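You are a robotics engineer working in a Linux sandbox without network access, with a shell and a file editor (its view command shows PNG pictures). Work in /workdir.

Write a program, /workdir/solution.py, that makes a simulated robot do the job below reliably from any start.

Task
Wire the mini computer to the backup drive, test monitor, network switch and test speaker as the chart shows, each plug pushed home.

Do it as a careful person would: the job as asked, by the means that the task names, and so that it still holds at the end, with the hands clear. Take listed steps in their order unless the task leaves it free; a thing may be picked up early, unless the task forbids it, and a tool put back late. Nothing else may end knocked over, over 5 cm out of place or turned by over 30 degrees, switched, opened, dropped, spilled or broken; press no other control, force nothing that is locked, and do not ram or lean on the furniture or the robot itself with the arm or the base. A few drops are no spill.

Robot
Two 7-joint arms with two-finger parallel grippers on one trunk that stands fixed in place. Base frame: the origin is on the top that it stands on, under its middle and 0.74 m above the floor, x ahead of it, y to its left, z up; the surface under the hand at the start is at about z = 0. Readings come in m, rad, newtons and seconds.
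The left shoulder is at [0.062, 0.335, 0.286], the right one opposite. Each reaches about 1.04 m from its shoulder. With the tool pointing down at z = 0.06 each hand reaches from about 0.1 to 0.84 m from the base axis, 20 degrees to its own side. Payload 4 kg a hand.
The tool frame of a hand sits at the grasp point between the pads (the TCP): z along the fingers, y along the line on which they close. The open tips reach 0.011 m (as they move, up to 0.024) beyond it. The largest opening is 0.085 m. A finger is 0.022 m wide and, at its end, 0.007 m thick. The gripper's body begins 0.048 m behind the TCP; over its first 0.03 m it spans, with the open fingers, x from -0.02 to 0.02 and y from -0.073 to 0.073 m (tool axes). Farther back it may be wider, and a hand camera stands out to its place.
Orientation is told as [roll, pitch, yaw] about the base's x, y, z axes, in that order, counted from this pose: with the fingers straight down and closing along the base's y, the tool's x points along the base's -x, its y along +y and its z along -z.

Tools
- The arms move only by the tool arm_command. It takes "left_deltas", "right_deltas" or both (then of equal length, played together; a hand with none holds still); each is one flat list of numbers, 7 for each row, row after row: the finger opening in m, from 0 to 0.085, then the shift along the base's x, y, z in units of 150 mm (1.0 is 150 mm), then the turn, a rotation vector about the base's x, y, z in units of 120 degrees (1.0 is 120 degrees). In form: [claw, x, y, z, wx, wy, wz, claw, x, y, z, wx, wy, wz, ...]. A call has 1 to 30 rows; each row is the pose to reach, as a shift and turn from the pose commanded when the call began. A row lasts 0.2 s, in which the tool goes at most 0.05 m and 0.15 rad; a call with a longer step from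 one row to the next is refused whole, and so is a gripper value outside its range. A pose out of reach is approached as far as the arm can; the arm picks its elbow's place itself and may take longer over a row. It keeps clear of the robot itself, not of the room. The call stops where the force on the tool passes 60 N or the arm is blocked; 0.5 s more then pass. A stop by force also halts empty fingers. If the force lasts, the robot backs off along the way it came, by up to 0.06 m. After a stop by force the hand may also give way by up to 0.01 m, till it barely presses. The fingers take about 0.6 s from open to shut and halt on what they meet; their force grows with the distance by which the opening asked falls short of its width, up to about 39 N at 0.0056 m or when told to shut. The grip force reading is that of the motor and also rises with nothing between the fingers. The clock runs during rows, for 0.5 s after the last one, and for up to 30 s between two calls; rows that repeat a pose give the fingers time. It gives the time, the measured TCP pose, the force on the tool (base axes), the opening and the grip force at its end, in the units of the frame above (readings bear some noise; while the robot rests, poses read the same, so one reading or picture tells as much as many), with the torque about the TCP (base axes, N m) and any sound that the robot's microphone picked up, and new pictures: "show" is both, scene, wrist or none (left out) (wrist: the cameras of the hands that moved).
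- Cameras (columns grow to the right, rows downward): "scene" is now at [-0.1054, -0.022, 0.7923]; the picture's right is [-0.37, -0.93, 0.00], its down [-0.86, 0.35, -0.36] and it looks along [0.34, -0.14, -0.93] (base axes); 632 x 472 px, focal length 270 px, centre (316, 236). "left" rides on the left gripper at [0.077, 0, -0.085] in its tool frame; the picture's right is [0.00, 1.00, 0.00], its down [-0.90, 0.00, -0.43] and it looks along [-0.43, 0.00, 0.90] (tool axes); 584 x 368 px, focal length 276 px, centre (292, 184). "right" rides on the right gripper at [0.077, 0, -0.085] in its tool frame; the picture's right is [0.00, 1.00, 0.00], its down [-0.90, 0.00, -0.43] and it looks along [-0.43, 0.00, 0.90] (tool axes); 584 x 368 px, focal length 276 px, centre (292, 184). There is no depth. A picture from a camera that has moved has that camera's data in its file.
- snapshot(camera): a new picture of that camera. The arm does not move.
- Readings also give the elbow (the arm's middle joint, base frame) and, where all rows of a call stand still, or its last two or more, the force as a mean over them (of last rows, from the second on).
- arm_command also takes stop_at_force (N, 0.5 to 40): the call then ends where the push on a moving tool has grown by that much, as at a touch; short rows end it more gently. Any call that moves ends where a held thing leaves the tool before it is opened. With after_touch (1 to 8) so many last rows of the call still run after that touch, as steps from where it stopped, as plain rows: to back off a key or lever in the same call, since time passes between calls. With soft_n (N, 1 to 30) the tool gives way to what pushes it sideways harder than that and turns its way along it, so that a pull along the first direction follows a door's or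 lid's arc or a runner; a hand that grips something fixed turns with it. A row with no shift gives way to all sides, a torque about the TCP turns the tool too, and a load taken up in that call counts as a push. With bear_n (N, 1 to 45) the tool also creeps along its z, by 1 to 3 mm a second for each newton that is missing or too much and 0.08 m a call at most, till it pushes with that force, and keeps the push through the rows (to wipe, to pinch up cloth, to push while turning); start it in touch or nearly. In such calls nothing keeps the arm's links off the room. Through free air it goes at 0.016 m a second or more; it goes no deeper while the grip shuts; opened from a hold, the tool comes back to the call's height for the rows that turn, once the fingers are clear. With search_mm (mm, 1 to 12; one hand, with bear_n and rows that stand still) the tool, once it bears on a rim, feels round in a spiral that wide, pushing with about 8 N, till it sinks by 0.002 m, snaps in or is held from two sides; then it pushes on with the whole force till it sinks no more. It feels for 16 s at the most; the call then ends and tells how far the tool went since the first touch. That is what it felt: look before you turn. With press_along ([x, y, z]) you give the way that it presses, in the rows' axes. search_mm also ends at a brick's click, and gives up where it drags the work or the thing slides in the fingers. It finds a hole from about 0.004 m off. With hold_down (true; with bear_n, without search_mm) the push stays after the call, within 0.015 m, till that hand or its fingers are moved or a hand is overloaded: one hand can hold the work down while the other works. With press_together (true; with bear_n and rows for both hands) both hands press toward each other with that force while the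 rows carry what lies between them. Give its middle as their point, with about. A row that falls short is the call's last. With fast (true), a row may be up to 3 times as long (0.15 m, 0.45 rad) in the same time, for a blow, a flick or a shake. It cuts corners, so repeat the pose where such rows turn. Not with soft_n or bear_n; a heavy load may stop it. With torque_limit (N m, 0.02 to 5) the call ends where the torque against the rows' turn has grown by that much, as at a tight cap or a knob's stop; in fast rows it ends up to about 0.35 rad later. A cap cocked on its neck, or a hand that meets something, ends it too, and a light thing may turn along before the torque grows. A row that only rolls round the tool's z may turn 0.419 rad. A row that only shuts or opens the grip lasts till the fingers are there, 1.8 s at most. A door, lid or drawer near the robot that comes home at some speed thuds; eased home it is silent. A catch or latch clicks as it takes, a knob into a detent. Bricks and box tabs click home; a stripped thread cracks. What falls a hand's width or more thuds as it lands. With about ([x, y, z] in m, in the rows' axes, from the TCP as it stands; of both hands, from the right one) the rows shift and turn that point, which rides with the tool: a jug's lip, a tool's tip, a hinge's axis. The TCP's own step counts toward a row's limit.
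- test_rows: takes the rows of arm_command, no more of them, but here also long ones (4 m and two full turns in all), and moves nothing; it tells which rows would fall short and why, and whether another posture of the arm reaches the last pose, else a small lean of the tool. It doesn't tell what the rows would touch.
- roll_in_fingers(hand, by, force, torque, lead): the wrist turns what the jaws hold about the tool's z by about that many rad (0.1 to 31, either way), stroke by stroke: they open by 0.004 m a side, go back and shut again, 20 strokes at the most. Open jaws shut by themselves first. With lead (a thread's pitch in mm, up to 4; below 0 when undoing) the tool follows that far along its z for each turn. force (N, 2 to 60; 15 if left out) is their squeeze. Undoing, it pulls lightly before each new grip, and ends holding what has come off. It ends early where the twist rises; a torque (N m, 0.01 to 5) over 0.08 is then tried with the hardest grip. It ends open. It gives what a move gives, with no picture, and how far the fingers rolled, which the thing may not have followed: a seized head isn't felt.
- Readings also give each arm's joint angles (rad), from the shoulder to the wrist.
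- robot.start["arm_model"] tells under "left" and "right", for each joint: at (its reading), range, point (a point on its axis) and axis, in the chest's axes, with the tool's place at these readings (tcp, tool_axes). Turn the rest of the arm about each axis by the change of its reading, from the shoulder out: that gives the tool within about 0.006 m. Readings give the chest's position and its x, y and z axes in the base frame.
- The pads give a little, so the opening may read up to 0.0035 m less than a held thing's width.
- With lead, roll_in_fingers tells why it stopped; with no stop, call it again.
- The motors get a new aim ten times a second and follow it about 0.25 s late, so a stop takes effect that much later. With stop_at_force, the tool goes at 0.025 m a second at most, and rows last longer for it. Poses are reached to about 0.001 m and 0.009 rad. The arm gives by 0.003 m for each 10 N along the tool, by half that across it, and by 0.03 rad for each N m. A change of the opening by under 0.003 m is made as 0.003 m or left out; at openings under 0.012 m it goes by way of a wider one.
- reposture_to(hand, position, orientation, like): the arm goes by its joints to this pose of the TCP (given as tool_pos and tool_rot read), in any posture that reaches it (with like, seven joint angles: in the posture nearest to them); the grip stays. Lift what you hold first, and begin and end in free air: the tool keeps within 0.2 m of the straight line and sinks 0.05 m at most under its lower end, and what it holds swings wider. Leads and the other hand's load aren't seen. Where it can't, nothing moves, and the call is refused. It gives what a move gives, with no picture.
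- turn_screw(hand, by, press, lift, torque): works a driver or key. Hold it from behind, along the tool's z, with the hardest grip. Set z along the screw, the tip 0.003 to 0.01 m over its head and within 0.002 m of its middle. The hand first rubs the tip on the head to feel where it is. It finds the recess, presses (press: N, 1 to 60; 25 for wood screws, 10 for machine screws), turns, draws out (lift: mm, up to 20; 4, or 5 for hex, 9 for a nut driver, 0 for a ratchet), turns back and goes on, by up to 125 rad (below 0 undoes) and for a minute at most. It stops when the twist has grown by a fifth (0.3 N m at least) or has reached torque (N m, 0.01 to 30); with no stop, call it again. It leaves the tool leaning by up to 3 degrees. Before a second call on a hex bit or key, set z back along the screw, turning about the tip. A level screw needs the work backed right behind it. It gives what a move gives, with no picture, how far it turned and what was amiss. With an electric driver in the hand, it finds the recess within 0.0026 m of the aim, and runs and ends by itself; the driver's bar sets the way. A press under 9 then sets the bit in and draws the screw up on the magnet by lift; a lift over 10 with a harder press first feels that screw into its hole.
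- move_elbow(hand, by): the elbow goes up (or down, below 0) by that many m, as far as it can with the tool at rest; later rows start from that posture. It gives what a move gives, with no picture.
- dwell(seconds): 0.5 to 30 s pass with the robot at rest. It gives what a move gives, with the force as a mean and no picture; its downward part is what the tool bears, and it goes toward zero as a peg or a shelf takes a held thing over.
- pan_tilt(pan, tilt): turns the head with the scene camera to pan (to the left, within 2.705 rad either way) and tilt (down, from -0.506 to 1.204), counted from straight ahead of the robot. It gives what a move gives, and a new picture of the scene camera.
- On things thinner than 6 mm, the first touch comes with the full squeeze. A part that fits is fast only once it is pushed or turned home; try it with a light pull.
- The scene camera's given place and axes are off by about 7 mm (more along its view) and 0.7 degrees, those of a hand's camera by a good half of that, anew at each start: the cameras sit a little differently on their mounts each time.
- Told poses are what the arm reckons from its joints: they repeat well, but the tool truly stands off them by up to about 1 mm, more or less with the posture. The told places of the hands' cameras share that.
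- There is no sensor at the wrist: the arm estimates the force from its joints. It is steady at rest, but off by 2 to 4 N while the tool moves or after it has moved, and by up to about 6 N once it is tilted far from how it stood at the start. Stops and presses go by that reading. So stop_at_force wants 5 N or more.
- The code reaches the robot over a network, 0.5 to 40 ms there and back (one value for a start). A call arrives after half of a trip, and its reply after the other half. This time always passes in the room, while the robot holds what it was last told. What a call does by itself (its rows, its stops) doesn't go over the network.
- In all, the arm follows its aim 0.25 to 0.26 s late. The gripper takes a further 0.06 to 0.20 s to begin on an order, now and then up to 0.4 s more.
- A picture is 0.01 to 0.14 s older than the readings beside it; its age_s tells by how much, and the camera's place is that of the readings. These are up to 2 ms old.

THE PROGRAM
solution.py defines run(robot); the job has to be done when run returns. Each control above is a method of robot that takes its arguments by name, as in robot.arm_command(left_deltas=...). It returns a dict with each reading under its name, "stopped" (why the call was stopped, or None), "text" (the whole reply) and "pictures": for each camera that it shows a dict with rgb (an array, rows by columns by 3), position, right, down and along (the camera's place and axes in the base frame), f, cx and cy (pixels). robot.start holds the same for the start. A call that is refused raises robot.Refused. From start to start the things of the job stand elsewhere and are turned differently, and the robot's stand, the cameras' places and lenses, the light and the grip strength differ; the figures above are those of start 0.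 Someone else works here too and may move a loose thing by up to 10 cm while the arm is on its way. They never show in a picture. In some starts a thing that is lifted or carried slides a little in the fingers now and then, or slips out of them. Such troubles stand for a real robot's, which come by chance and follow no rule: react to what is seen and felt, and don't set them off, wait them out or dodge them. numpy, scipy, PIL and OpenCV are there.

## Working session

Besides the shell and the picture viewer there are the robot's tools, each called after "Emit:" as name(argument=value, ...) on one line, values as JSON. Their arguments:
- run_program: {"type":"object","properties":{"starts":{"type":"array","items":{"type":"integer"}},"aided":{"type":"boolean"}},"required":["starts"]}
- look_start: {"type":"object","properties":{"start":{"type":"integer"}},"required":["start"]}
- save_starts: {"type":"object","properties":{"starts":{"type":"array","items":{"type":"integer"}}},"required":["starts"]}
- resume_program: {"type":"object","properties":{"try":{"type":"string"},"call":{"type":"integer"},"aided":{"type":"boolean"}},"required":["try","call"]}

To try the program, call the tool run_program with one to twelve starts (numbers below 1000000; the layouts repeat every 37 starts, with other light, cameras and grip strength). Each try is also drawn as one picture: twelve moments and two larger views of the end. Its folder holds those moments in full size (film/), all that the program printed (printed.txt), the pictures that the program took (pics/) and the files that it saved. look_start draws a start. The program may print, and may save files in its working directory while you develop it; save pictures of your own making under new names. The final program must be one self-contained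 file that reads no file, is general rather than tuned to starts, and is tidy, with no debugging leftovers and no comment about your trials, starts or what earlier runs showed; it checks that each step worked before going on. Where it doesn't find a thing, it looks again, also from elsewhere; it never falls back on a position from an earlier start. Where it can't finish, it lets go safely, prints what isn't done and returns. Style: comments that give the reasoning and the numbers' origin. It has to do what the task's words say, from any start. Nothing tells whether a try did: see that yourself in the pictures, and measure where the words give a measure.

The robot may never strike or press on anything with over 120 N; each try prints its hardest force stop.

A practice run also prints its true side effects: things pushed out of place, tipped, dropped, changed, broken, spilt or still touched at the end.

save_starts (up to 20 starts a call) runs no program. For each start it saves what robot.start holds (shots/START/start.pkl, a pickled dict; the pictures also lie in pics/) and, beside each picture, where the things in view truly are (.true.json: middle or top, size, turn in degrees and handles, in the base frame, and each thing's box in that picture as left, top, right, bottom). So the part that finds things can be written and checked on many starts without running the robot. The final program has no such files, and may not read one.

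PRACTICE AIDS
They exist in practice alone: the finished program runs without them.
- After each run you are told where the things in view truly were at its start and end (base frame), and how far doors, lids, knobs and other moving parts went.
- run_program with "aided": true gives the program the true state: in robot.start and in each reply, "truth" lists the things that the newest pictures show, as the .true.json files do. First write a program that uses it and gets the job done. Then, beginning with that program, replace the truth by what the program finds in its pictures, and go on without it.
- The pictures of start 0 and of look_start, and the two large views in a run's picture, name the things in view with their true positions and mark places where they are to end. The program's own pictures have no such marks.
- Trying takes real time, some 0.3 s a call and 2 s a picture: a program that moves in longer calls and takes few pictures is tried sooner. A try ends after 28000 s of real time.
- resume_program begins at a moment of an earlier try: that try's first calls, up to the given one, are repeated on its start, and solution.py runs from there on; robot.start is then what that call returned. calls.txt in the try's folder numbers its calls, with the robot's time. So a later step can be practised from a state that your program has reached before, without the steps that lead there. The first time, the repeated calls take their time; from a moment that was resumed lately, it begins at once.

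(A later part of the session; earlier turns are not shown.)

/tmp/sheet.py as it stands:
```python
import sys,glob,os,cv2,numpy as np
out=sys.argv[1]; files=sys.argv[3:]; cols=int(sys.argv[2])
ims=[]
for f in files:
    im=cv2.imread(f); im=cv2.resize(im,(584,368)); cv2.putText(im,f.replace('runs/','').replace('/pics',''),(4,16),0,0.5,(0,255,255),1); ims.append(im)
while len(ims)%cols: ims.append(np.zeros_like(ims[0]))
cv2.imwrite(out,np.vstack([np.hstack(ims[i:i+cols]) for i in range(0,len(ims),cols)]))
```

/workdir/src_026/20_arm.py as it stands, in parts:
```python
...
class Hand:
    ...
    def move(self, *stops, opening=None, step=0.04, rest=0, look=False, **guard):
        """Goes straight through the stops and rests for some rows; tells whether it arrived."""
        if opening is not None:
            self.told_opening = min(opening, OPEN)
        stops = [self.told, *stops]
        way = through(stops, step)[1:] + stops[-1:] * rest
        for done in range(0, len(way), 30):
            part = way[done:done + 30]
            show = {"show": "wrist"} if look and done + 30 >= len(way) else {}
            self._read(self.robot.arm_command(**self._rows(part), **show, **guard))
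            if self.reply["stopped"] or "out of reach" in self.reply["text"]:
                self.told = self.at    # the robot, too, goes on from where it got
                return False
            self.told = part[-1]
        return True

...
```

View /tmp/s27.png

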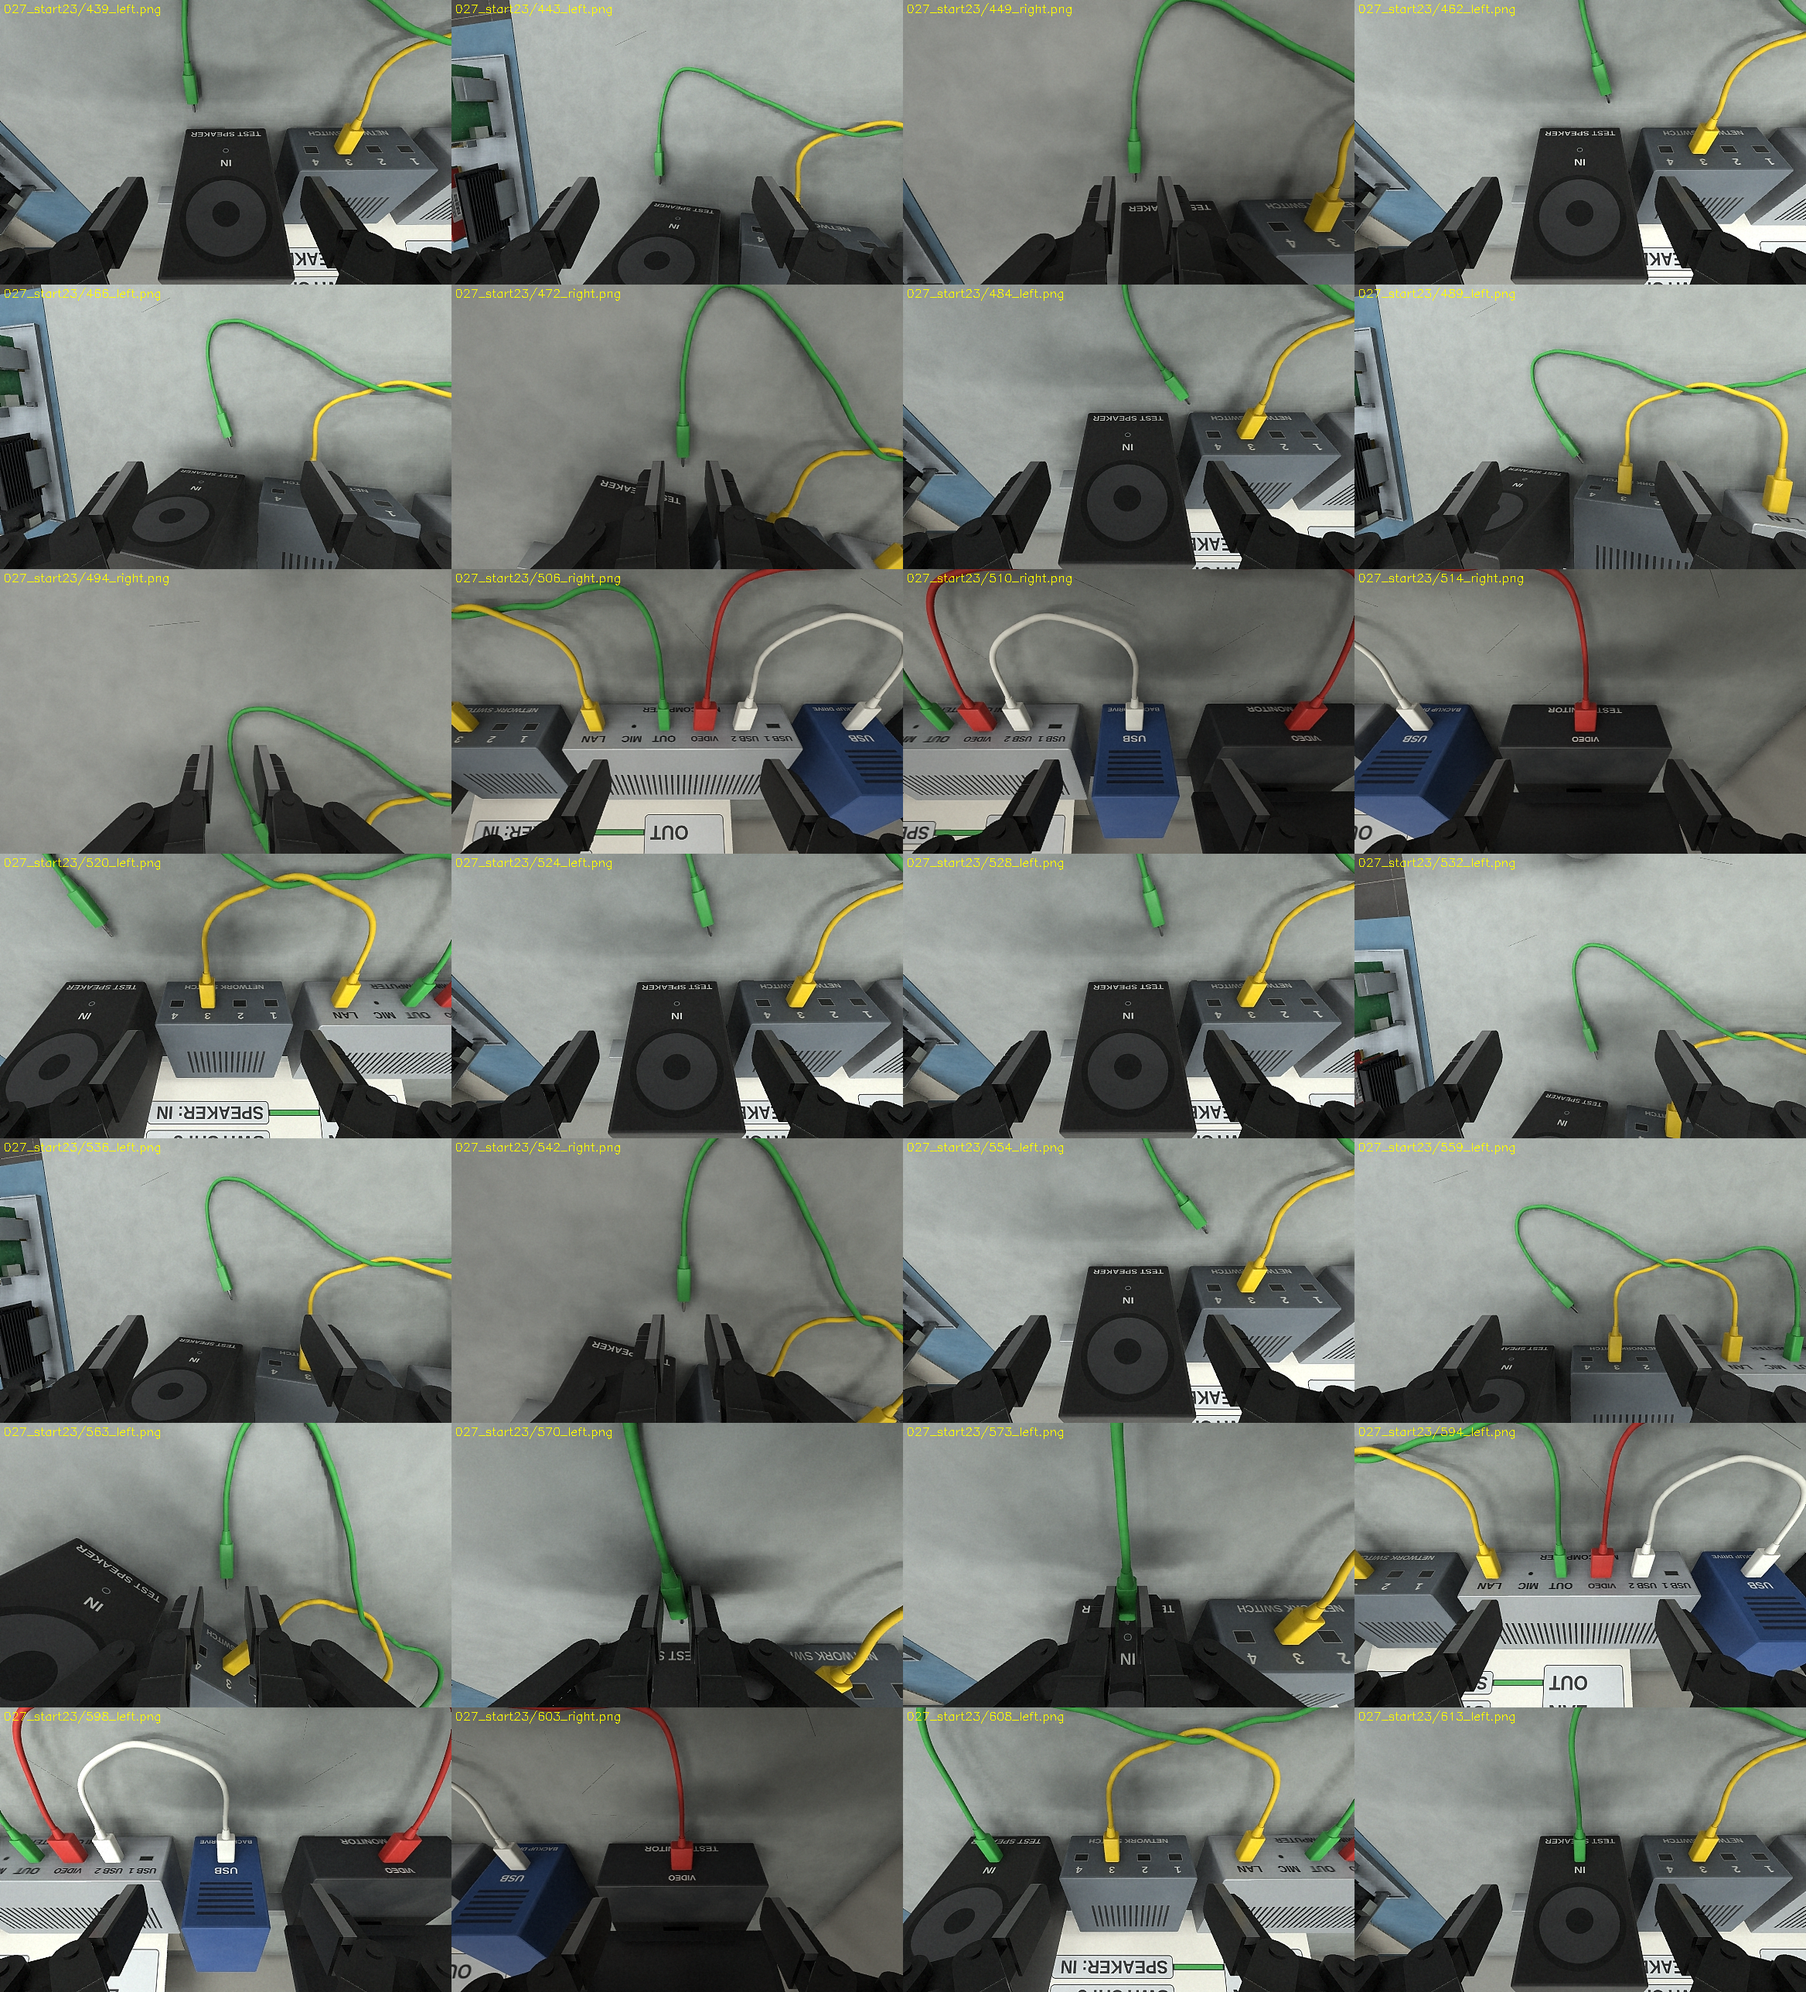

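Emit:
run_program(starts=[1113,1115,1117,1121,1124,1125,1127,1128,1129,1133,1140,1146])

```text
start 1113: the program ran to its end; ended at 909 s after 447 calls; force stops 0; side effects: none; picture: runs/028_start1113/film.png
truly, at the start (base frame, m): white usb lead middle [0.237, 0.156, 0.003]; white plug middle [0.265, 0.067, 0.006], turned -122.0 degrees; white plug middle [0.329, 0.169, 0.006], turned -122.0 degrees; red video lead middle [0.218, 0.199, 0.003]; red plug middle [0.329, 0.057, 0.006], turned -88.0 degrees; red plug middle [0.318, 0.369, 0.006], turned -88.0 degrees; yellow network lead middle [0.206, -0.168, 0.003]; yellow plug middle [0.25, -0.075, 0.007], turned -68.0 degrees; yellow plug middle [0.302, -0.205, 0.007], turned -68.0 degrees; green audio lead middle [0.181, -0.197, 0.003]; green plug middle [0.24, -0.004, 0.006], turned -73.0 degrees; green plug middle [0.337, -0.325, 0.006], turned -73.0 degrees; network switch middle [0.429, -0.223, 0.031], turned -90.0 degrees; test speaker middle [0.456, -0.364, 0.075], turned -92.0 degrees; backup drive middle [0.444, 0.177, 0.055], turned -94.0 degrees; mini computer middle [0.445, -0.003, 0.032], turned -89.0 degrees
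truly, at the end (base frame, m): white usb lead middle [0.317, 0.118, 0.031]; white plug middle [0.388, 0.059, 0.036], turned -90.0 degrees; white plug middle [0.388, 0.177, 0.036], turned -90.0 degrees; red video lead middle [0.285, 0.167, 0.015]; red plug middle [0.388, 0.018, 0.036], turned -90.0 degrees; red plug middle [0.388, 0.334, 0.036], turned -90.0 degrees; yellow network lead middle [0.317, -0.166, 0.03]; yellow plug middle [0.39, -0.092, 0.036], turned -90.0 degrees; yellow plug middle [0.39, -0.241, 0.036], turned -90.0 degrees; green audio lead middle [0.282, -0.194, 0.015]; green plug middle [0.391, -0.366, 0.036], turned -90.0 degrees; security module middle [0.232, -0.709, 0.019], turned -90.0 degrees; coin cell middle [0.28, -0.759, 0.014], turned -90.0 degrees; flash module middle [0.28, -0.709, 0.024], turned -90.0 degrees
All plugs are home.

start 1115: the program ran to its end; ended at 1534 s after 708 calls; force stops 0; side effects: ts computer tipped; ts computer was pushed out of place; picture: runs/028_start1115/film.png
truly, at the start (base frame, m): white usb lead middle [0.235, 0.15, 0.004]; white plug middle [0.272, 0.066, 0.006], turned -116.0 degrees; white plug middle [0.327, 0.175, 0.006], turned -114.0 degrees; red video lead middle [0.238, 0.198, 0.004]; red plug middle [0.354, 0.048, 0.006], turned -87.0 degrees; red plug middle [0.336, 0.36, 0.006], turned -86.0 degrees; yellow network lead middle [0.249, -0.121, 0.004]; yellow plug middle [0.331, -0.054, 0.007], turned -95.0 degrees; yellow plug middle [0.319, -0.193, 0.007], turned -95.0 degrees; green audio lead middle [0.182, -0.234, 0.003]; green plug middle [0.26, -0.048, 0.006], turned -79.0 degrees; green plug middle [0.324, -0.378, 0.006], turned -79.0 degrees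; backup drive middle [0.458, 0.181, 0.055], turned -90.0 degrees; test speaker middle [0.449, -0.354, 0.075], turned -83.0 degrees; network switch middle [0.45, -0.204, 0.031], turned -89.0 degrees; mini computer middle [0.458, -0.001, 0.032], turned -90.0 degrees
truly, at the end (base frame, m): white usb lead middle [0.351, 0.119, 0.111]; white plug middle [0.371, 0.047, 0.131], turned -99.0 degrees; white plug middle [0.388, 0.182, 0.037], turned -90.0 degrees; red video lead middle [0.331, 0.171, 0.094]; red plug middle [0.365, 0.007, 0.131], turned -99.0 degrees; red plug middle [0.388, 0.335, 0.036], turned -90.0 degrees; yellow network lead middle [0.33, -0.165, 0.108]; yellow plug middle [0.346, -0.102, 0.129], turned -100.0 degrees; yellow plug middle [0.39, -0.222, 0.036], turned -90.0 degrees; green audio lead middle [0.249, -0.158, 0.017]; green plug middle [0.301, -0.018, 0.01], turned -86.0 degrees; green plug middle [0.39, -0.343, 0.036], turned -92.0 degrees; security module middle [0.232, -0.709, 0.019], turned -90.0 degrees; coin cell middle [0.28, -0.759, 0.014], turned -90.0 degrees; flash module middle [0.28, -0.709, 0.024], turned -90.0 degrees
Setback: the plug has slid in the fingers
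Setback: the left arm was stopped on its way
Setback: not found: computer
All plugs are home.

start 1117: the program ran to its end; ended at 859 s after 428 calls; force stops 0; side effects: none; picture: runs/028_start1117/film.png
truly, at the start (base frame, m): white usb lead middle [0.23, 0.14, 0.003]; white plug middle [0.289, 0.068, 0.006], turned -99.0 degrees; white plug middle [0.31, 0.187, 0.006], turned -101.0 degrees; red video lead middle [0.229, 0.174, 0.003]; red plug middle [0.33, 0.01, 0.006], turned -95.0 degrees; red plug middle [0.35, 0.322, 0.006], turned -94.0 degrees; yellow network lead middle [0.208, -0.11, 0.005]; yellow plug middle [0.299, -0.06, 0.007], turned -103.0 degrees; yellow plug middle [0.263, -0.195, 0.007], turned -104.0 degrees; green audio lead middle [0.201, -0.191, 0.003]; green plug middle [0.315, -0.024, 0.006], turned -89.0 degrees; green plug middle [0.314, -0.36, 0.006], turned -90.0 degrees; network switch middle [0.44, -0.209, 0.031], turned -89.0 degrees; test speaker middle [0.445, -0.352, 0.075], turned -94.0 degrees; wiring chart middle [0.651, -0.049, 0.133], turned -90.0 degrees; backup drive middle [0.458, 0.181, 0.055], turned -90.0 degrees
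truly, at the end (base frame, m): white usb lead middle [0.319, 0.118, 0.032]; white plug middle [0.388, 0.054, 0.036], turned -90.0 degrees; white plug middle [0.388, 0.182, 0.036], turned -90.0 degrees; red video lead middle [0.283, 0.174, 0.014]; red plug middle [0.388, 0.014, 0.036], turned -90.0 degrees; red plug middle [0.388, 0.335, 0.036], turned -90.0 degrees; yellow network lead middle [0.314, -0.16, 0.03]; yellow plug middle [0.39, -0.096, 0.036], turned -90.0 degrees; yellow plug middle [0.391, -0.226, 0.036], turned -90.0 degrees; green audio lead middle [0.277, -0.189, 0.014]; green plug middle [0.391, -0.026, 0.036], turned -90.0 degrees; green plug middle [0.391, -0.353, 0.036], turned -90.0 degrees; security module middle [0.232, -0.709, 0.019], turned -90.0 degrees; coin cell middle [0.28, -0.759, 0.014], turned -90.0 degrees; flash module middle [0.28, -0.709, 0.024], turned -90.0 degrees
All plugs are home.

start 1121: the program ran to its end; ended at 1037 s after 461 calls; force stops 0; side effects: none; picture: runs/028_start1121/film.png
truly, at the start (base frame, m): white usb lead middle [0.154, -0.042, 0.003]; white plug middle [0.241, -0.076, 0.006], turned -72.0 degrees; white plug middle [0.203, 0.038, 0.006], turned -72.0 degrees; red video lead middle [0.097, -0.007, 0.003]; red plug middle [0.234, -0.14, 0.006], turned -79.0 degrees; red plug middle [0.175, 0.167, 0.006], turned -79.0 degrees; yellow network lead middle [0.168, -0.295, 0.003]; yellow plug middle [0.264, -0.257, 0.007], turned -112.0 degrees; yellow plug middle [0.213, -0.387, 0.007], turned -111.0 degrees; green audio lead middle [0.152, -0.353, 0.003]; green plug middle [0.259, -0.181, 0.006], turned -88.0 degrees; green plug middle [0.27, -0.517, 0.006],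 turned -88.0 degrees; backup drive middle [0.408, 0.031, 0.055], turned -90.0 degrees; wiring chart middle [0.615, -0.179, 0.133], turned -90.0 degrees; test speaker middle [0.39, -0.512, 0.075], turned -95.0 degrees; mini computer middle [0.384, -0.156, 0.032], turned -94.0 degrees
truly, at the end (base frame, m): white usb lead middle [0.269, -0.033, 0.032]; white plug middle [0.338, -0.098, 0.036], turned -91.0 degrees; white plug middle [0.338, 0.031, 0.036], turned -90.0 degrees; red video lead middle [0.234, 0.023, 0.014]; red plug middle [0.338, -0.139, 0.036], turned -90.0 degrees; red plug middle [0.338, 0.186, 0.036], turned -90.0 degrees; yellow network lead middle [0.265, -0.318, 0.03]; yellow plug middle [0.34, -0.248, 0.036], turned -90.0 degrees; yellow plug middle [0.34, -0.387, 0.036], turned -90.0 degrees; green audio lead middle [0.229, -0.345, 0.013]; green plug middle [0.341, -0.178, 0.036], turned -90.0 degrees; green plug middle [0.341, -0.514, 0.036], turned -90.0 degrees; network card middle [0.217, -0.797, 0.04], turned -90.0 degrees; security module middle [0.182, -0.859, 0.019], turned -90.0 degrees; flash module middle [0.23, -0.859, 0.024], turned -90.0 degrees; coin cell middle [0.23, -0.909, 0.014], turned -90.0 degrees
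All plugs are home.

start 1124: the program ran to its end; ended at 1092 s after 525 calls; force stops 0; side effects: none; picture: runs/028_start1124/film.png
truly, at the start (base frame, m): white usb lead middle [0.255, -0.016, 0.003]; white plug middle [0.347, -0.03, 0.006], turned -59.0 degrees; white plug middle [0.284, 0.073, 0.006], turned -58.0 degrees; red video lead middle [0.209, 0.186, 0.004]; red plug middle [0.314, 0.03, 0.006], turned -89.0 degrees; red plug middle [0.321, 0.342, 0.006], turned -90.0 degrees; yellow network lead middle [0.205, -0.129, 0.003]; yellow plug middle [0.295, -0.079, 0.007], turned -103.0 degrees; yellow plug middle [0.262, -0.215, 0.007], turned -103.0 degrees; green audio lead middle [0.176, -0.188, 0.003]; green plug middle [0.267, -0.007, 0.006], turned -82.0 degrees; green plug middle [0.308, -0.34, 0.006], turned -82.0 degrees; test speaker middle [0.456, -0.356, 0.075], turned -89.0 degrees; backup drive middle [0.458, 0.181, 0.055], turned -90.0 degrees; network switch middle [0.436, -0.222, 0.031], turned -92.0 degrees; test monitor middle [0.458, 0.334, 0.101], turned -90.0 degrees
truly, at the end (base frame, m): white usb lead middle [0.319, 0.118, 0.028]; white plug middle [0.388, 0.056, 0.036], turned -91.0 degrees; white plug middle [0.388, 0.181, 0.036], turned -90.0 degrees; red video lead middle [0.283, 0.175, 0.015]; red plug middle [0.388, 0.015, 0.036], turned -90.0 degrees; red plug middle [0.388, 0.335, 0.036], turned -90.0 degrees; yellow network lead middle [0.316, -0.166, 0.03]; yellow plug middle [0.39, -0.095, 0.036], turned -90.0 degrees; yellow plug middle [0.391, -0.238, 0.036], turned -90.0 degrees; green audio lead middle [0.279, -0.191, 0.014]; green plug middle [0.391, -0.025, 0.036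], turned -90.0 degrees; green plug middle [0.391, -0.359, 0.036], turned -90.0 degrees; security module middle [0.232, -0.709, 0.019], turned -90.0 degrees; coin cell middle [0.28, -0.759, 0.014], turned -90.0 degrees; flash module middle [0.28, -0.709, 0.024], turned -90.0 degrees
Setback: the left camera does not show the pads clearly
All plugs are home.

start 1125: the program ran to its end; ended at 986 s after 467 calls; force stops 0; side effects: none; picture: runs/028_start1125/film.png
truly, at the start (base frame, m): white usb lead middle [0.163, 0.056, 0.003]; white plug middle [0.222, -0.016, 0.006], turned -100.0 degrees; white plug middle [0.243, 0.102, 0.006], turned -100.0 degrees; red video lead middle [0.131, 0.057, 0.003]; red plug middle [0.294, -0.041, 0.006], turned -66.0 degrees; red plug middle [0.167, 0.245, 0.006], turned -66.0 degrees; yellow network lead middle [0.219, -0.271, 0.003]; yellow plug middle [0.296, -0.204, 0.007], turned -92.0 degrees; yellow plug middle [0.292, -0.344, 0.007], turned -92.0 degrees; green audio lead middle [0.159, -0.29, 0.003]; green plug middle [0.296, -0.142, 0.006], turned -99.0 degrees; green plug middle [0.244, -0.473, 0.006], turned -99.0 degrees; test speaker middle [0.4, -0.458, 0.075], turned -87.0 degrees; network switch middle [0.396, -0.303, 0.031], turned -90.0 degrees; backup drive middle [0.394, 0.079, 0.055], turned -90.0 degrees; wiring chart middle [0.608, -0.115, 0.133], turned -89.0 degrees
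truly, at the end (base frame, m): white usb lead middle [0.267, 0.02, 0.032]; white plug middle [0.338, -0.04, 0.036], turned -90.0 degrees; white plug middle [0.338, 0.079, 0.036], turned -90.0 degrees; red video lead middle [0.231, 0.077, 0.015]; red plug middle [0.338, -0.08, 0.036], turned -90.0 degrees; red plug middle [0.338, 0.235, 0.036], turned -90.0 degrees; yellow network lead middle [0.264, -0.255, 0.031]; yellow plug middle [0.34, -0.19, 0.036], turned -91.0 degrees; yellow plug middle [0.34, -0.32, 0.036], turned -90.0 degrees; green audio lead middle [0.229, -0.276, 0.013]; green plug middle [0.341, -0.12, 0.036], turned -90.0 degrees; green plug middle [0.341, -0.458, 0.036], turned -90.0 degrees; network card middle [0.217, -0.747, 0.04], turned -90.0 degrees; security module middle [0.182, -0.809, 0.019], turned -90.0 degrees; flash module middle [0.23, -0.809, 0.024], turned -90.0 degrees; coin cell middle [0.23, -0.859, 0.014], turned -90.0 degrees
All plugs are home.

start 1127: the program ran to its end; ended at 951 s after 456 calls; force stops 0; side effects: none; picture: runs/028_start1127/film.png
truly, at the start (base frame, m): white usb lead middle [0.208, 0.041, 0.003]; white plug middle [0.267, -0.031, 0.006], turned -101.0 degrees; white plug middle [0.289, 0.086, 0.006], turned -101.0 degrees; red video lead middle [0.134, 0.003, 0.003]; red plug middle [0.236, -0.158, 0.006], turned -92.0 degrees; red plug middle [0.249, 0.155, 0.006], turned -92.0 degrees; yellow network lead middle [0.257, -0.268, 0.003]; yellow plug middle [0.338, -0.206, 0.007], turned -96.0 degrees; yellow plug middle [0.324, -0.345, 0.007], turned -96.0 degrees; green audio lead middle [0.232, -0.296, 0.003]; green plug middle [0.326, -0.159, 0.006], turned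 -88.0 degrees; green plug middle [0.34, -0.494, 0.006], turned -88.0 degrees; test speaker middle [0.447, -0.457, 0.075], turned -96.0 degrees; backup drive middle [0.441, 0.074, 0.055], turned -93.0 degrees; network switch middle [0.447, -0.308, 0.031], turned -82.0 degrees; mini computer middle [0.458, -0.101, 0.032], turned -90.0 degrees
truly, at the end (base frame, m): white usb lead middle [0.317, 0.016, 0.031]; white plug middle [0.388, -0.04, 0.036], turned -90.0 degrees; white plug middle [0.388, 0.073, 0.036], turned -90.0 degrees; red video lead middle [0.281, 0.077, 0.014]; red plug middle [0.388, -0.08, 0.036], turned -90.0 degrees; red plug middle [0.388, 0.235, 0.036], turned -90.0 degrees; yellow network lead middle [0.314, -0.256, 0.03]; yellow plug middle [0.39, -0.19, 0.036], turned -91.0 degrees; yellow plug middle [0.39, -0.323, 0.036], turned -90.0 degrees; green audio lead middle [0.292, -0.256, 0.015]; green plug middle [0.391, -0.12, 0.036], turned -90.0 degrees; green plug middle [0.391, -0.459, 0.036], turned -90.0 degrees; security module middle [0.232, -0.809, 0.019], turned -90.0 degrees; network card middle [0.267, -0.747, 0.04], turned -90.0 degrees; flash module middle [0.28, -0.809, 0.024], turned -90.0 degrees; coin cell middle [0.28, -0.859, 0.014], turned -90.0 degrees
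All plugs are home.

start 1128: the program ran to its end; ended at 865 s after 435 calls; force stops 0; side effects: none; picture: runs/028_start1128/film.png
truly, at the start (base frame, m): white usb lead middle [0.231, 0.12, 0.003]; white plug middle [0.311, 0.073, 0.006], turned -81.0 degrees; white plug middle [0.291, 0.191, 0.006], turned -81.0 degrees; red video lead middle [0.18, 0.161, 0.003]; red plug middle [0.297, 0.011, 0.006], turned -87.0 degrees; red plug middle [0.279, 0.324, 0.006], turned -87.0 degrees; yellow network lead middle [0.263, -0.159, 0.003]; yellow plug middle [0.345, -0.096, 0.007], turned -96.0 degrees; yellow plug middle [0.331, -0.236, 0.007], turned -96.0 degrees; green audio lead middle [0.168, -0.2, 0.003]; green plug middle [0.27, -0.026, 0.006], turned -87.0 degrees; green plug middle [0.29, -0.362, 0.006], turned -87.0 degrees; backup drive middle [0.458, 0.18, 0.055], turned -91.0 degrees; test monitor middle [0.458, 0.334, 0.101], turned -90.0 degrees; network switch middle [0.451, -0.203, 0.031], turned -89.0 degrees; test speaker middle [0.451, -0.364, 0.075], turned -95.0 degrees
truly, at the end (base frame, m): white usb lead middle [0.317, 0.123, 0.031]; white plug middle [0.388, 0.066, 0.036], turned -90.0 degrees; white plug middle [0.388, 0.181, 0.036], turned -90.0 degrees; red video lead middle [0.28, 0.18, 0.015]; red plug middle [0.388, 0.026, 0.036], turned -90.0 degrees; red plug middle [0.388, 0.335, 0.036], turned -90.0 degrees; yellow network lead middle [0.315, -0.152, 0.03]; yellow plug middle [0.39, -0.084, 0.036], turned -90.0 degrees; yellow plug middle [0.391, -0.22, 0.036], turned -90.0 degrees; green audio lead middle [0.284, -0.189, 0.014]; green plug middle [0.391, -0.014, 0.036], turned -90.0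 degrees; green plug middle [0.391, -0.366, 0.036], turned -90.0 degrees; security module middle [0.232, -0.709, 0.019], turned -90.0 degrees; coin cell middle [0.28, -0.759, 0.014], turned -90.0 degrees; flash module middle [0.28, -0.709, 0.024], turned -90.0 degrees
All plugs are home.

start 1129: the program ran to its end; ended at 1555 s after 750 calls; force stops 0; side effects: none; picture: runs/028_start1129/film.png
truly, at the start (base frame, m): white usb lead middle [0.25, 0.038, 0.006]; white plug middle [0.298, -0.036, 0.006], turned -88.0 degrees; white plug middle [0.293, 0.084, 0.006], turned -89.0 degrees; red video lead middle [0.192, 0.175, 0.003]; red plug middle [0.29, 0.013, 0.006], turned -87.0 degrees; red plug middle [0.276, 0.326, 0.006], turned -88.0 degrees; yellow network lead middle [0.159, -0.091, 0.005]; yellow plug middle [0.202, -0.007, 0.007], turned -74.0 degrees; yellow plug middle [0.256, -0.118, 0.007], turned -63.0 degrees; green audio lead middle [0.161, -0.131, 0.004]; green plug middle [0.251, 0.049, 0.006], turned -84.0 degrees; green plug middle [0.292, -0.286, 0.006], turned -85.0 degrees; backup drive middle [0.457, 0.176, 0.055], turned -90.0 degrees; test speaker middle [0.442, -0.352, 0.075], turned -87.0 degrees; network switch middle [0.45, -0.215, 0.031], turned -88.0 degrees; test monitor middle [0.458, 0.334, 0.101], turned -90.0 degrees
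truly, at the end (base frame, m): white usb lead middle [0.343, 0.134, 0.04]; white plug middle [0.388, 0.061, 0.036], turned -89.0 degrees; white plug middle [0.388, 0.176, 0.036], turned -90.0 degrees; red video lead middle [0.299, 0.186, 0.017]; red plug middle [0.388, 0.021, 0.036], turned -90.0 degrees; red plug middle [0.388, 0.335, 0.036], turned -90.0 degrees; yellow network lead middle [0.316, -0.161, 0.027]; yellow plug middle [0.39, -0.09, 0.036], turned -89.0 degrees; yellow plug middle [0.39, -0.233, 0.036], turned -90.0 degrees; green audio lead middle [0.295, -0.191, 0.021]; green plug middle [0.391, -0.353, 0.036], turned -90.0 degrees; security module middle [0.232, -0.709, 0.019], turned -90.0 degrees; coin cell middle [0.28, -0.759, 0.014], turned -90.0 degrees; flash module middle [0.28, -0.709, 0.024], turned -90.0 degrees
Setback: the plug has slid in the fingers
All plugs are home.

start 1133: the program ran to its end; ended at 1255 s after 548 calls; force stops 0; side effects: none; picture: runs/028_start1133/film.png
truly, at the start (base frame, m): white usb lead middle [0.256, 0.158, 0.003]; white plug middle [0.331, 0.103, 0.006], turned -86.0 degrees; white plug middle [0.323, 0.223, 0.006], turned -86.0 degrees; red video lead middle [0.183, 0.17, 0.003]; red plug middle [0.304, 0.023, 0.006], turned -85.0 degrees; red plug middle [0.279, 0.335, 0.006], turned -85.0 degrees; yellow network lead middle [0.206, -0.17, 0.006]; yellow plug middle [0.268, -0.09, 0.007], turned -81.0 degrees; yellow plug middle [0.294, -0.23, 0.007], turned -85.0 degrees; green audio lead middle [0.203, -0.203, 0.004]; green plug middle [0.297, -0.024, 0.006], turned -83.0 degrees; green plug middle [0.326, -0.358, 0.006], turned -84.0 degrees; test speaker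 middle [0.434, -0.347, 0.075], turned -93.0 degrees; network switch middle [0.458, -0.213, 0.031], turned -90.0 degrees; wiring chart middle [0.658, -0.138, 0.133], turned -90.0 degrees; backup drive middle [0.445, 0.168, 0.055], turned -88.0 degrees
truly, at the end (base frame, m): white usb lead middle [0.317, 0.111, 0.031]; white plug middle [0.388, 0.054, 0.036], turned -90.0 degrees; white plug middle [0.388, 0.169, 0.036], turned -90.0 degrees; red video lead middle [0.284, 0.175, 0.015]; red plug middle [0.388, 0.014, 0.036], turned -90.0 degrees; red plug middle [0.388, 0.337, 0.036], turned -90.0 degrees; yellow network lead middle [0.315, -0.161, 0.026]; yellow plug middle [0.39, -0.096, 0.036], turned -91.0 degrees; yellow plug middle [0.39, -0.229, 0.036], turned -90.0 degrees; green audio lead middle [0.291, -0.197, 0.019]; green plug middle [0.391, -0.026, 0.036], turned -90.0 degrees; green plug middle [0.391, -0.35, 0.036], turned -90.0 degrees; security module middle [0.232, -0.709, 0.019], turned -90.0 degrees; coin cell middle [0.28, -0.759, 0.014], turned -90.0 degrees; flash module middle [0.28, -0.709, 0.024], turned -90.0 degrees
All plugs are home.

start 1140: the program ran to its end; ended at 1668 s after 696 calls; force stops 0; side effects: none; picture: runs/028_start1140/film.png
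truly, at the start (base frame, m): white usb lead middle [0.208, 0.023, 0.005]; white plug middle [0.265, -0.051, 0.006], turned -102.0 degrees; white plug middle [0.289, 0.066, 0.006], turned -103.0 degrees; red video lead middle [0.202, 0.08, 0.006]; red plug middle [0.324, -0.053, 0.006], turned -80.0 degrees; red plug middle [0.277, 0.256, 0.006], turned -81.0 degrees; yellow network lead middle [0.247, -0.265, 0.003]; yellow plug middle [0.329, -0.203, 0.007], turned -96.0 degrees; yellow plug middle [0.314, -0.343, 0.007], turned -96.0 degrees; green audio lead middle [0.182, -0.268, 0.003]; green plug middle [0.325, -0.126, 0.006], turned -101.0 degrees; green plug middle [0.258, -0.455, 0.006], turned -101.0 degrees; test speaker middle [0.44, -0.442, 0.075], turned -88.0 degrees; network switch middle [0.431, -0.307, 0.031], turned -86.0 degrees; backup drive middle [0.452, 0.076, 0.055], turned -93.0 degrees; mini computer middle [0.452, -0.1, 0.032], turned -87.0 degrees
truly, at the end (base frame, m): white usb lead middle [0.314, 0.019, 0.029]; white plug middle [0.383, -0.04, 0.036], turned -90.0 degrees; white plug middle [0.388, 0.076, 0.036], turned -90.0 degrees; red video lead middle [0.293, 0.053, 0.024]; red plug middle [0.314, -0.098, 0.033], turned -95.0 degrees; red plug middle [0.388, 0.235, 0.036], turned -90.0 degrees; yellow network lead middle [0.311, -0.256, 0.029]; yellow plug middle [0.384, -0.189, 0.036], turned -91.0 degrees; yellow plug middle [0.391, -0.323, 0.036], turned -90.0 degrees; green audio lead middle [0.287, -0.248, 0.014]; green plug middle [0.385, -0.119, 0.036], turned -91.0 degrees; green plug middle [0.391, -0.441, 0.036], turned -91.0 degrees; security module middle [0.232, -0.809, 0.019], turned -90.0 degrees; network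 card middle [0.267, -0.747, 0.04], turned -90.0 degrees; flash module middle [0.28, -0.809, 0.024], turned -90.0 degrees; coin cell middle [0.28, -0.859, 0.014], turned -90.0 degrees
Setback: the right arm was stopped on its way
Setback: the right arm was stopped on its way
Setback: the plug has slid in the fingers
Setback: the fingers did not shut on the plug alone
Setback: the fingers did not shut on the plug alone
Setback: the plug does not show between the fingers
Setback: the plug is no longer where it was
Setback: the plug is no longer where it was
Setback: the plug is no longer where it was
Setback: the plug is no longer where it was
Not done: computer VIDEO

start 1146: the program ran to its end; ended at 1108 s after 517 calls; force stops 0; side effects: none; picture: runs/028_start1146/film.png
truly, at the start (base frame, m): white usb lead middle [0.207, 0.134, 0.003]; white plug middle [0.273, 0.069, 0.006], turned -94.0 degrees; white plug middle [0.282, 0.189, 0.006], turned -94.0 degrees; red video lead middle [0.186, 0.195, 0.003]; red plug middle [0.286, 0.032, 0.006], turned -93.0 degrees; red plug middle [0.304, 0.344, 0.006], turned -93.0 degrees; yellow network lead middle [0.206, -0.123, 0.003]; yellow plug middle [0.3, -0.083, 0.007], turned -110.0 degrees; yellow plug middle [0.252, -0.215, 0.007], turned -110.0 degrees; green audio lead middle [0.151, -0.185, 0.003]; green plug middle [0.267, -0.02, 0.006], turned -91.0 degrees; green plug middle [0.259, -0.356, 0.006], turned -91.0 degrees; backup drive middle [0.453, 0.181, 0.055], turned -94.0 degrees; mini computer middle [0.442, -0.002, 0.032], turned -91.0 degrees; test monitor middle [0.431, 0.344, 0.101], turned -86.0 degrees; wiring chart middle [0.671, 0.047, 0.133], turned -90.0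 degrees
truly, at the end (base frame, m): white usb lead middle [0.318, 0.12, 0.031]; white plug middle [0.388, 0.06, 0.036], turned -90.0 degrees; white plug middle [0.388, 0.181, 0.036], turned -90.0 degrees; red video lead middle [0.285, 0.184, 0.015]; red plug middle [0.388, 0.02, 0.036], turned -90.0 degrees; red plug middle [0.388, 0.349, 0.036], turned -90.0 degrees; yellow network lead middle [0.317, -0.162, 0.031]; yellow plug middle [0.391, -0.09, 0.036], turned -90.0 degrees; yellow plug middle [0.391, -0.234, 0.036], turned -90.0 degrees; green audio lead middle [0.281, -0.191, 0.014]; green plug middle [0.391, -0.363, 0.036], turned -90.0 degrees; security module middle [0.232, -0.709, 0.019], turned -90.0 degrees; coin cell middle [0.28, -0.759, 0.014], turned -90.0 degrees; flash module middle [0.28, -0.709, 0.024], turned -90.0 degrees
Setback: the plug has tipped in the fingers
All plugs are home.
```

```bash
cd /workdir; cp solution.py solution_028.py; cp -r src src_028; for k in 1115 1140; do ls runs/028_start$k/pics/*.png | xargs -n1 basename | sed 's/.png//;s/_left/L/;s/_right/R/' | tr '\n' ' '; echo; echo; done
```

```text
000L 000R 000_scene 005R 006R 013L 015L 022R 027R 034L 040L 044L 049L 058L 063L 068L 072L 077L 082L 086L 091L 096L 101L 105L 127L 132L 136L 141L 145L 150L 173L 177L 181L 186L 198L 203L 207L 211L 216L 220L 246L 250L 257L 262L 266L 270L 289L 294L 298L 310L 314L 319L 326L 329L 338L 342L 347L 351L 356R 361R 365R 369R 375L 379L 391L 395L 399L 403L 407L 411L 416L 423R 427R 435R 439R 443R 447R 472R 476R 489L 493L 501L 505L 509L 513L 537L 541L 548L 552L 560L 564L 568L 572L 598L 602L 607R 613L 617L 621L 625L 629L 633L 637L 641L 647R 651R 655R 662R 665R 683R 687R 691R 696L 700L 705R 711L 715L 719L 724R 728R 733R 737R 742L 747R 751R 756R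 761L 765L 

000L 000R 000_scene 005R 006R 013L 015L 021R 026R 033L 039L 044L 048L 053L 062L 068R 074L 079L 084L 088L 093L 098L 103L 107L 112L 134L 138L 143L 147L 152L 156L 180L 184L 188L 193L 206L 211L 215L 219L 224L 228L 249L 254L 261L 265L 273L 277L 281L 286L 290L 308L 312L 318R 324R 329R 333R 341R 345R 350R 361R 366R 377R 381R 393R 398R 402R 406R 413R 417R 425R 429R 437R 441R 445R 449R 471R 475R 479R 491L 495L 502L 506L 514L 518L 522L 526L 550L 555R 562R 566R 571R 578R 581R 601R 605R 609R 614L 618L 622L 626L 631L 641L 645L 649L 656L 661L 665L 670R 674R 679R 683R 688L 692L 696L 700L 706R 710R 714R 718R 723R 727R 731R 735R 739R 743R 749L 753L 
```

View /workdir/runs/028_start1115/film.png

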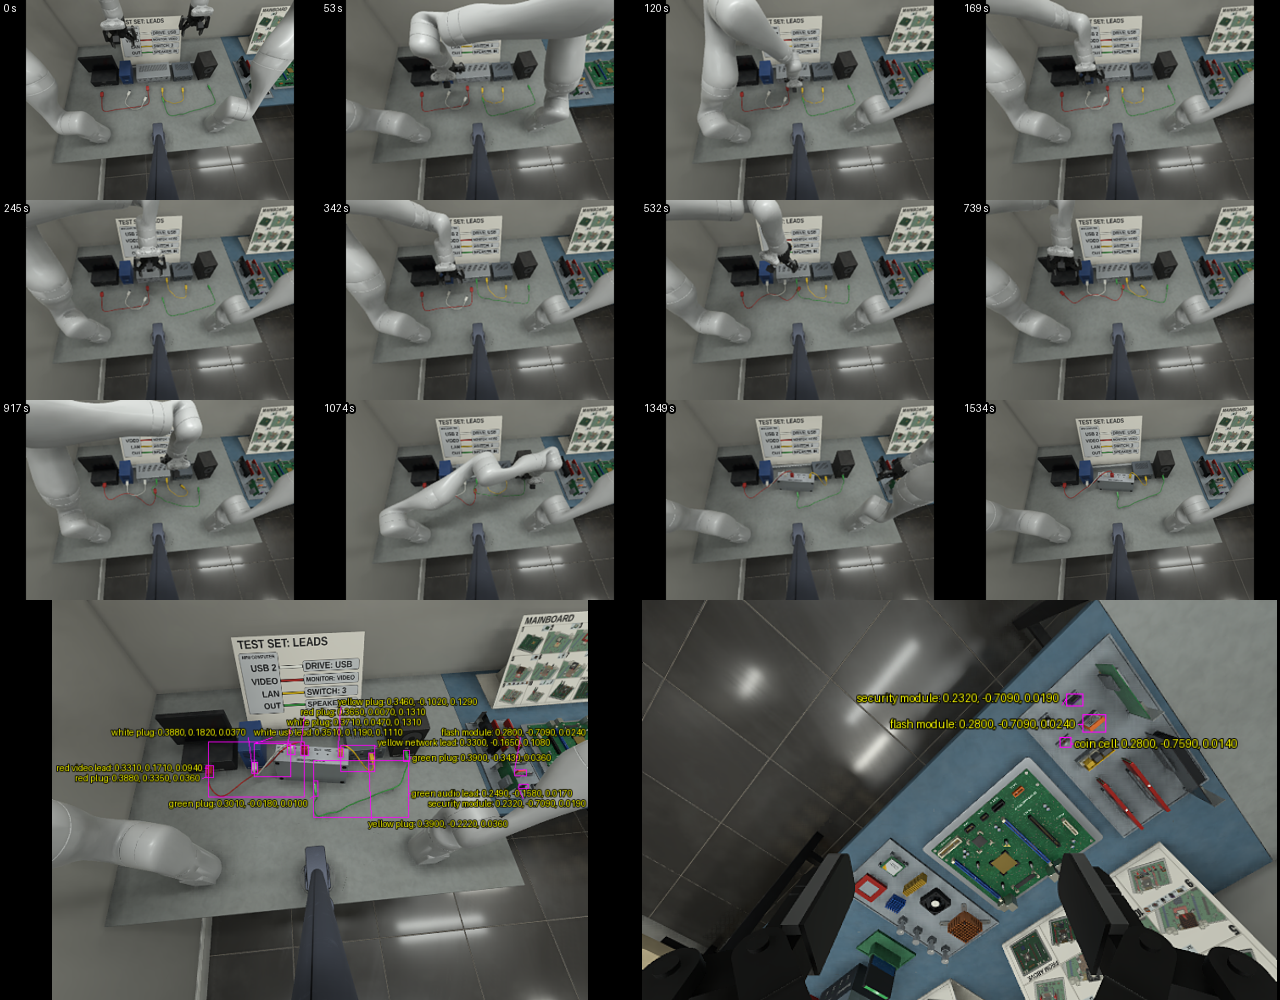

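```bash
cd /workdir; P=runs/028_start1115/pics; python3 /tmp/sheet.py /tmp/a.png 3 $P/{564_left,568_left,572_left,598_left,602_left,607_right,613_left,617_left,621_left,625_left,629_left,633_left,637_left,641_left,647_right}.png; sed -n '500,620p' runs/028_start1115/calls.txt | sed 's/ arm_command//' | tr '\n' ';'; for f in 598_left 602_left 607_right 613_left 617_left 621_left 625_left; do echo; echo $f; cat $P/$f.json; done
```

```text
500 1008.8 s;501 1011.4 s;502 1015.8 s;503 1019.8 s;504 1020.7 s;505 1023.8 s;506 1026.5 s reposture_to;507 1028.2 s;508 1030.3 s;509 1032.5 s;510 1036.1 s reposture_to;511 1038.4 s;512 1040.2 s;513 1042.6 s;514 1045.4 s reposture_to;515 1046.9 s;516 1050.8 s;517 1052.6 s;518 1054.5 s;519 1056.2 s;520 1064.5 s;521 1065.5 s;522 1066.2 s;523 1066.9 s;524 1067.6 s;525 1068.3 s;526 1069.0 s;527 1069.7 s;528 1070.4 s;529 1071.1 s;530 1071.8 s;531 1072.5 s;532 1073.2 s;533 1073.9 s;534 1074.7 s;535 1075.3 s;536 1076.0 s;537 1076.8 s;538 1077.5 s;539 1078.2 s;540 1079.3 s;541 1080.6 s;542 1083.5 s;543 1087.0 s reposture_to;544 1088.3 s;545 1090.3 s;546 1092.7 s;547 1095.2 s reposture_to;548 1096.4 s;549 1098.5 s;550 1101.1 s;551 1104.7 s reposture_to;552 1118.2 s reposture_to;553 1120.5 s;554 1123.3 s;555 1125.8 s;556 1138.8 s reposture_to;557 1142.0 s reposture_to;558 1144.0 s;559 1146.1 s;560 1148.2 s;561 1149.8 s reposture_to;562 1151.4 s;563 1154.2 s;564 1157.1 s;565 1159.7 s reposture_to;566 1161.5 s;567 1163.6 s;568 1165.6 s;569 1168.0 s reposture_to;570 1169.1 s;571 1170.2 s;572 1171.8 s;573 1173.3 s reposture_to;574 1174.8 s;575 1175.9 s;576 1177.8 s;577 1179.1 s reposture_to;578 1180.4 s;579 1181.5 s;580 1184.2 s;581 1185.8 s reposture_to;582 1187.6 s;583 1188.7 s;584 1190.8 s;585 1192.2 s reposture_to;586 1193.3 s;587 1194.4 s;588 1195.9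 s;589 1198.0 s reposture_to;590 1216.2 s reposture_to;591 1217.7 s;592 1219.0 s;593 1221.5 s;594 1223.1 s reposture_to;595 1225.2 s;596 1227.2 s;597 1232.5 s;598 1234.0 s reposture_to;599 1235.6 s;600 1239.3 s;601 1241.2 s;602 1243.1 s;603 1244.6 s;604 1249.3 s;605 1252.5 s;606 1253.8 s;607 1255.5 s;608 1256.5 s;609 1258.2 s;610 1265.8 s;611 1266.9 s;612 1267.6 s;613 1268.3 s;614 1269.0 s;615 1269.7 s;616 1270.4 s;617 1271.1 s;618 1271.8 s;619 1272.5 s;620 1273.2 s;
598_left
{"position": [0.2324, -0.0022, 0.1838], "right": [-0.0021, 1.0, 0.0011], "down": [0.7009, 0.0006, 0.7132], "along": [0.7132, 0.0023, -0.7009], "f": 275.7, "cx": 292.0, "cy": 184.0, "age_s": 0.097}
602_left
{"position": [0.2327, 0.1807, 0.1841], "right": [-0.0035, 1.0, -0.0009], "down": [0.7014, 0.0031, 0.7128], "along": [0.7128, 0.0019, -0.7014], "f": 275.7, "cx": 292.0, "cy": 184.0, "age_s": 0.079}
607_right
{"position": [0.2322, 0.3341, 0.1845], "right": [-0.0027, 1.0, -0.0047], "down": [0.7019, 0.0052, 0.7123], "along": [0.7123, -0.0013, -0.7019], "f": 275.7, "cx": 292.0, "cy": 184.0, "age_s": 0.089}
613_left
{"position": [0.2332, -0.2051, 0.1847], "right": [-0.0036, 1.0, -0.0024], "down": [0.6998, 0.0043, 0.7143], "along": [0.7143, 0.0009, -0.6998], "f": 275.7, "cx": 292.0, "cy": 184.0, "age_s": 0.102}
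617_left
{"position": [0.2324, -0.3445, 0.1845], "right": [0.0055, 1.0, -0.0017], "down": [0.7008, -0.0027, 0.7134], "along": [0.7134, -0.0051, -0.7008], "f": 275.7, "cx": 292.0, "cy": 184.0, "age_s": 0.081}
621_left
{"position": [0.2326, -0.0021, 0.1836], "right": [-0.0028, 1.0, -0.003], "down": [0.6997, 0.0041, 0.7144], "along": [0.7145, -0.0001, -0.6997], "f": 275.7, "cx": 292.0, "cy": 184.0, "age_s": 0.089}
625_left
{"position": [0.2603, 0.02, 0.2652], "right": [-0.0012, 1.0, -0.0035], "down": [0.9831, 0.0018, 0.1832], "along": [0.1832, -0.0033, -0.9831], "f": 275.7, "cx": 292.0, "cy": 184.0, "age_s": 0.088}
```

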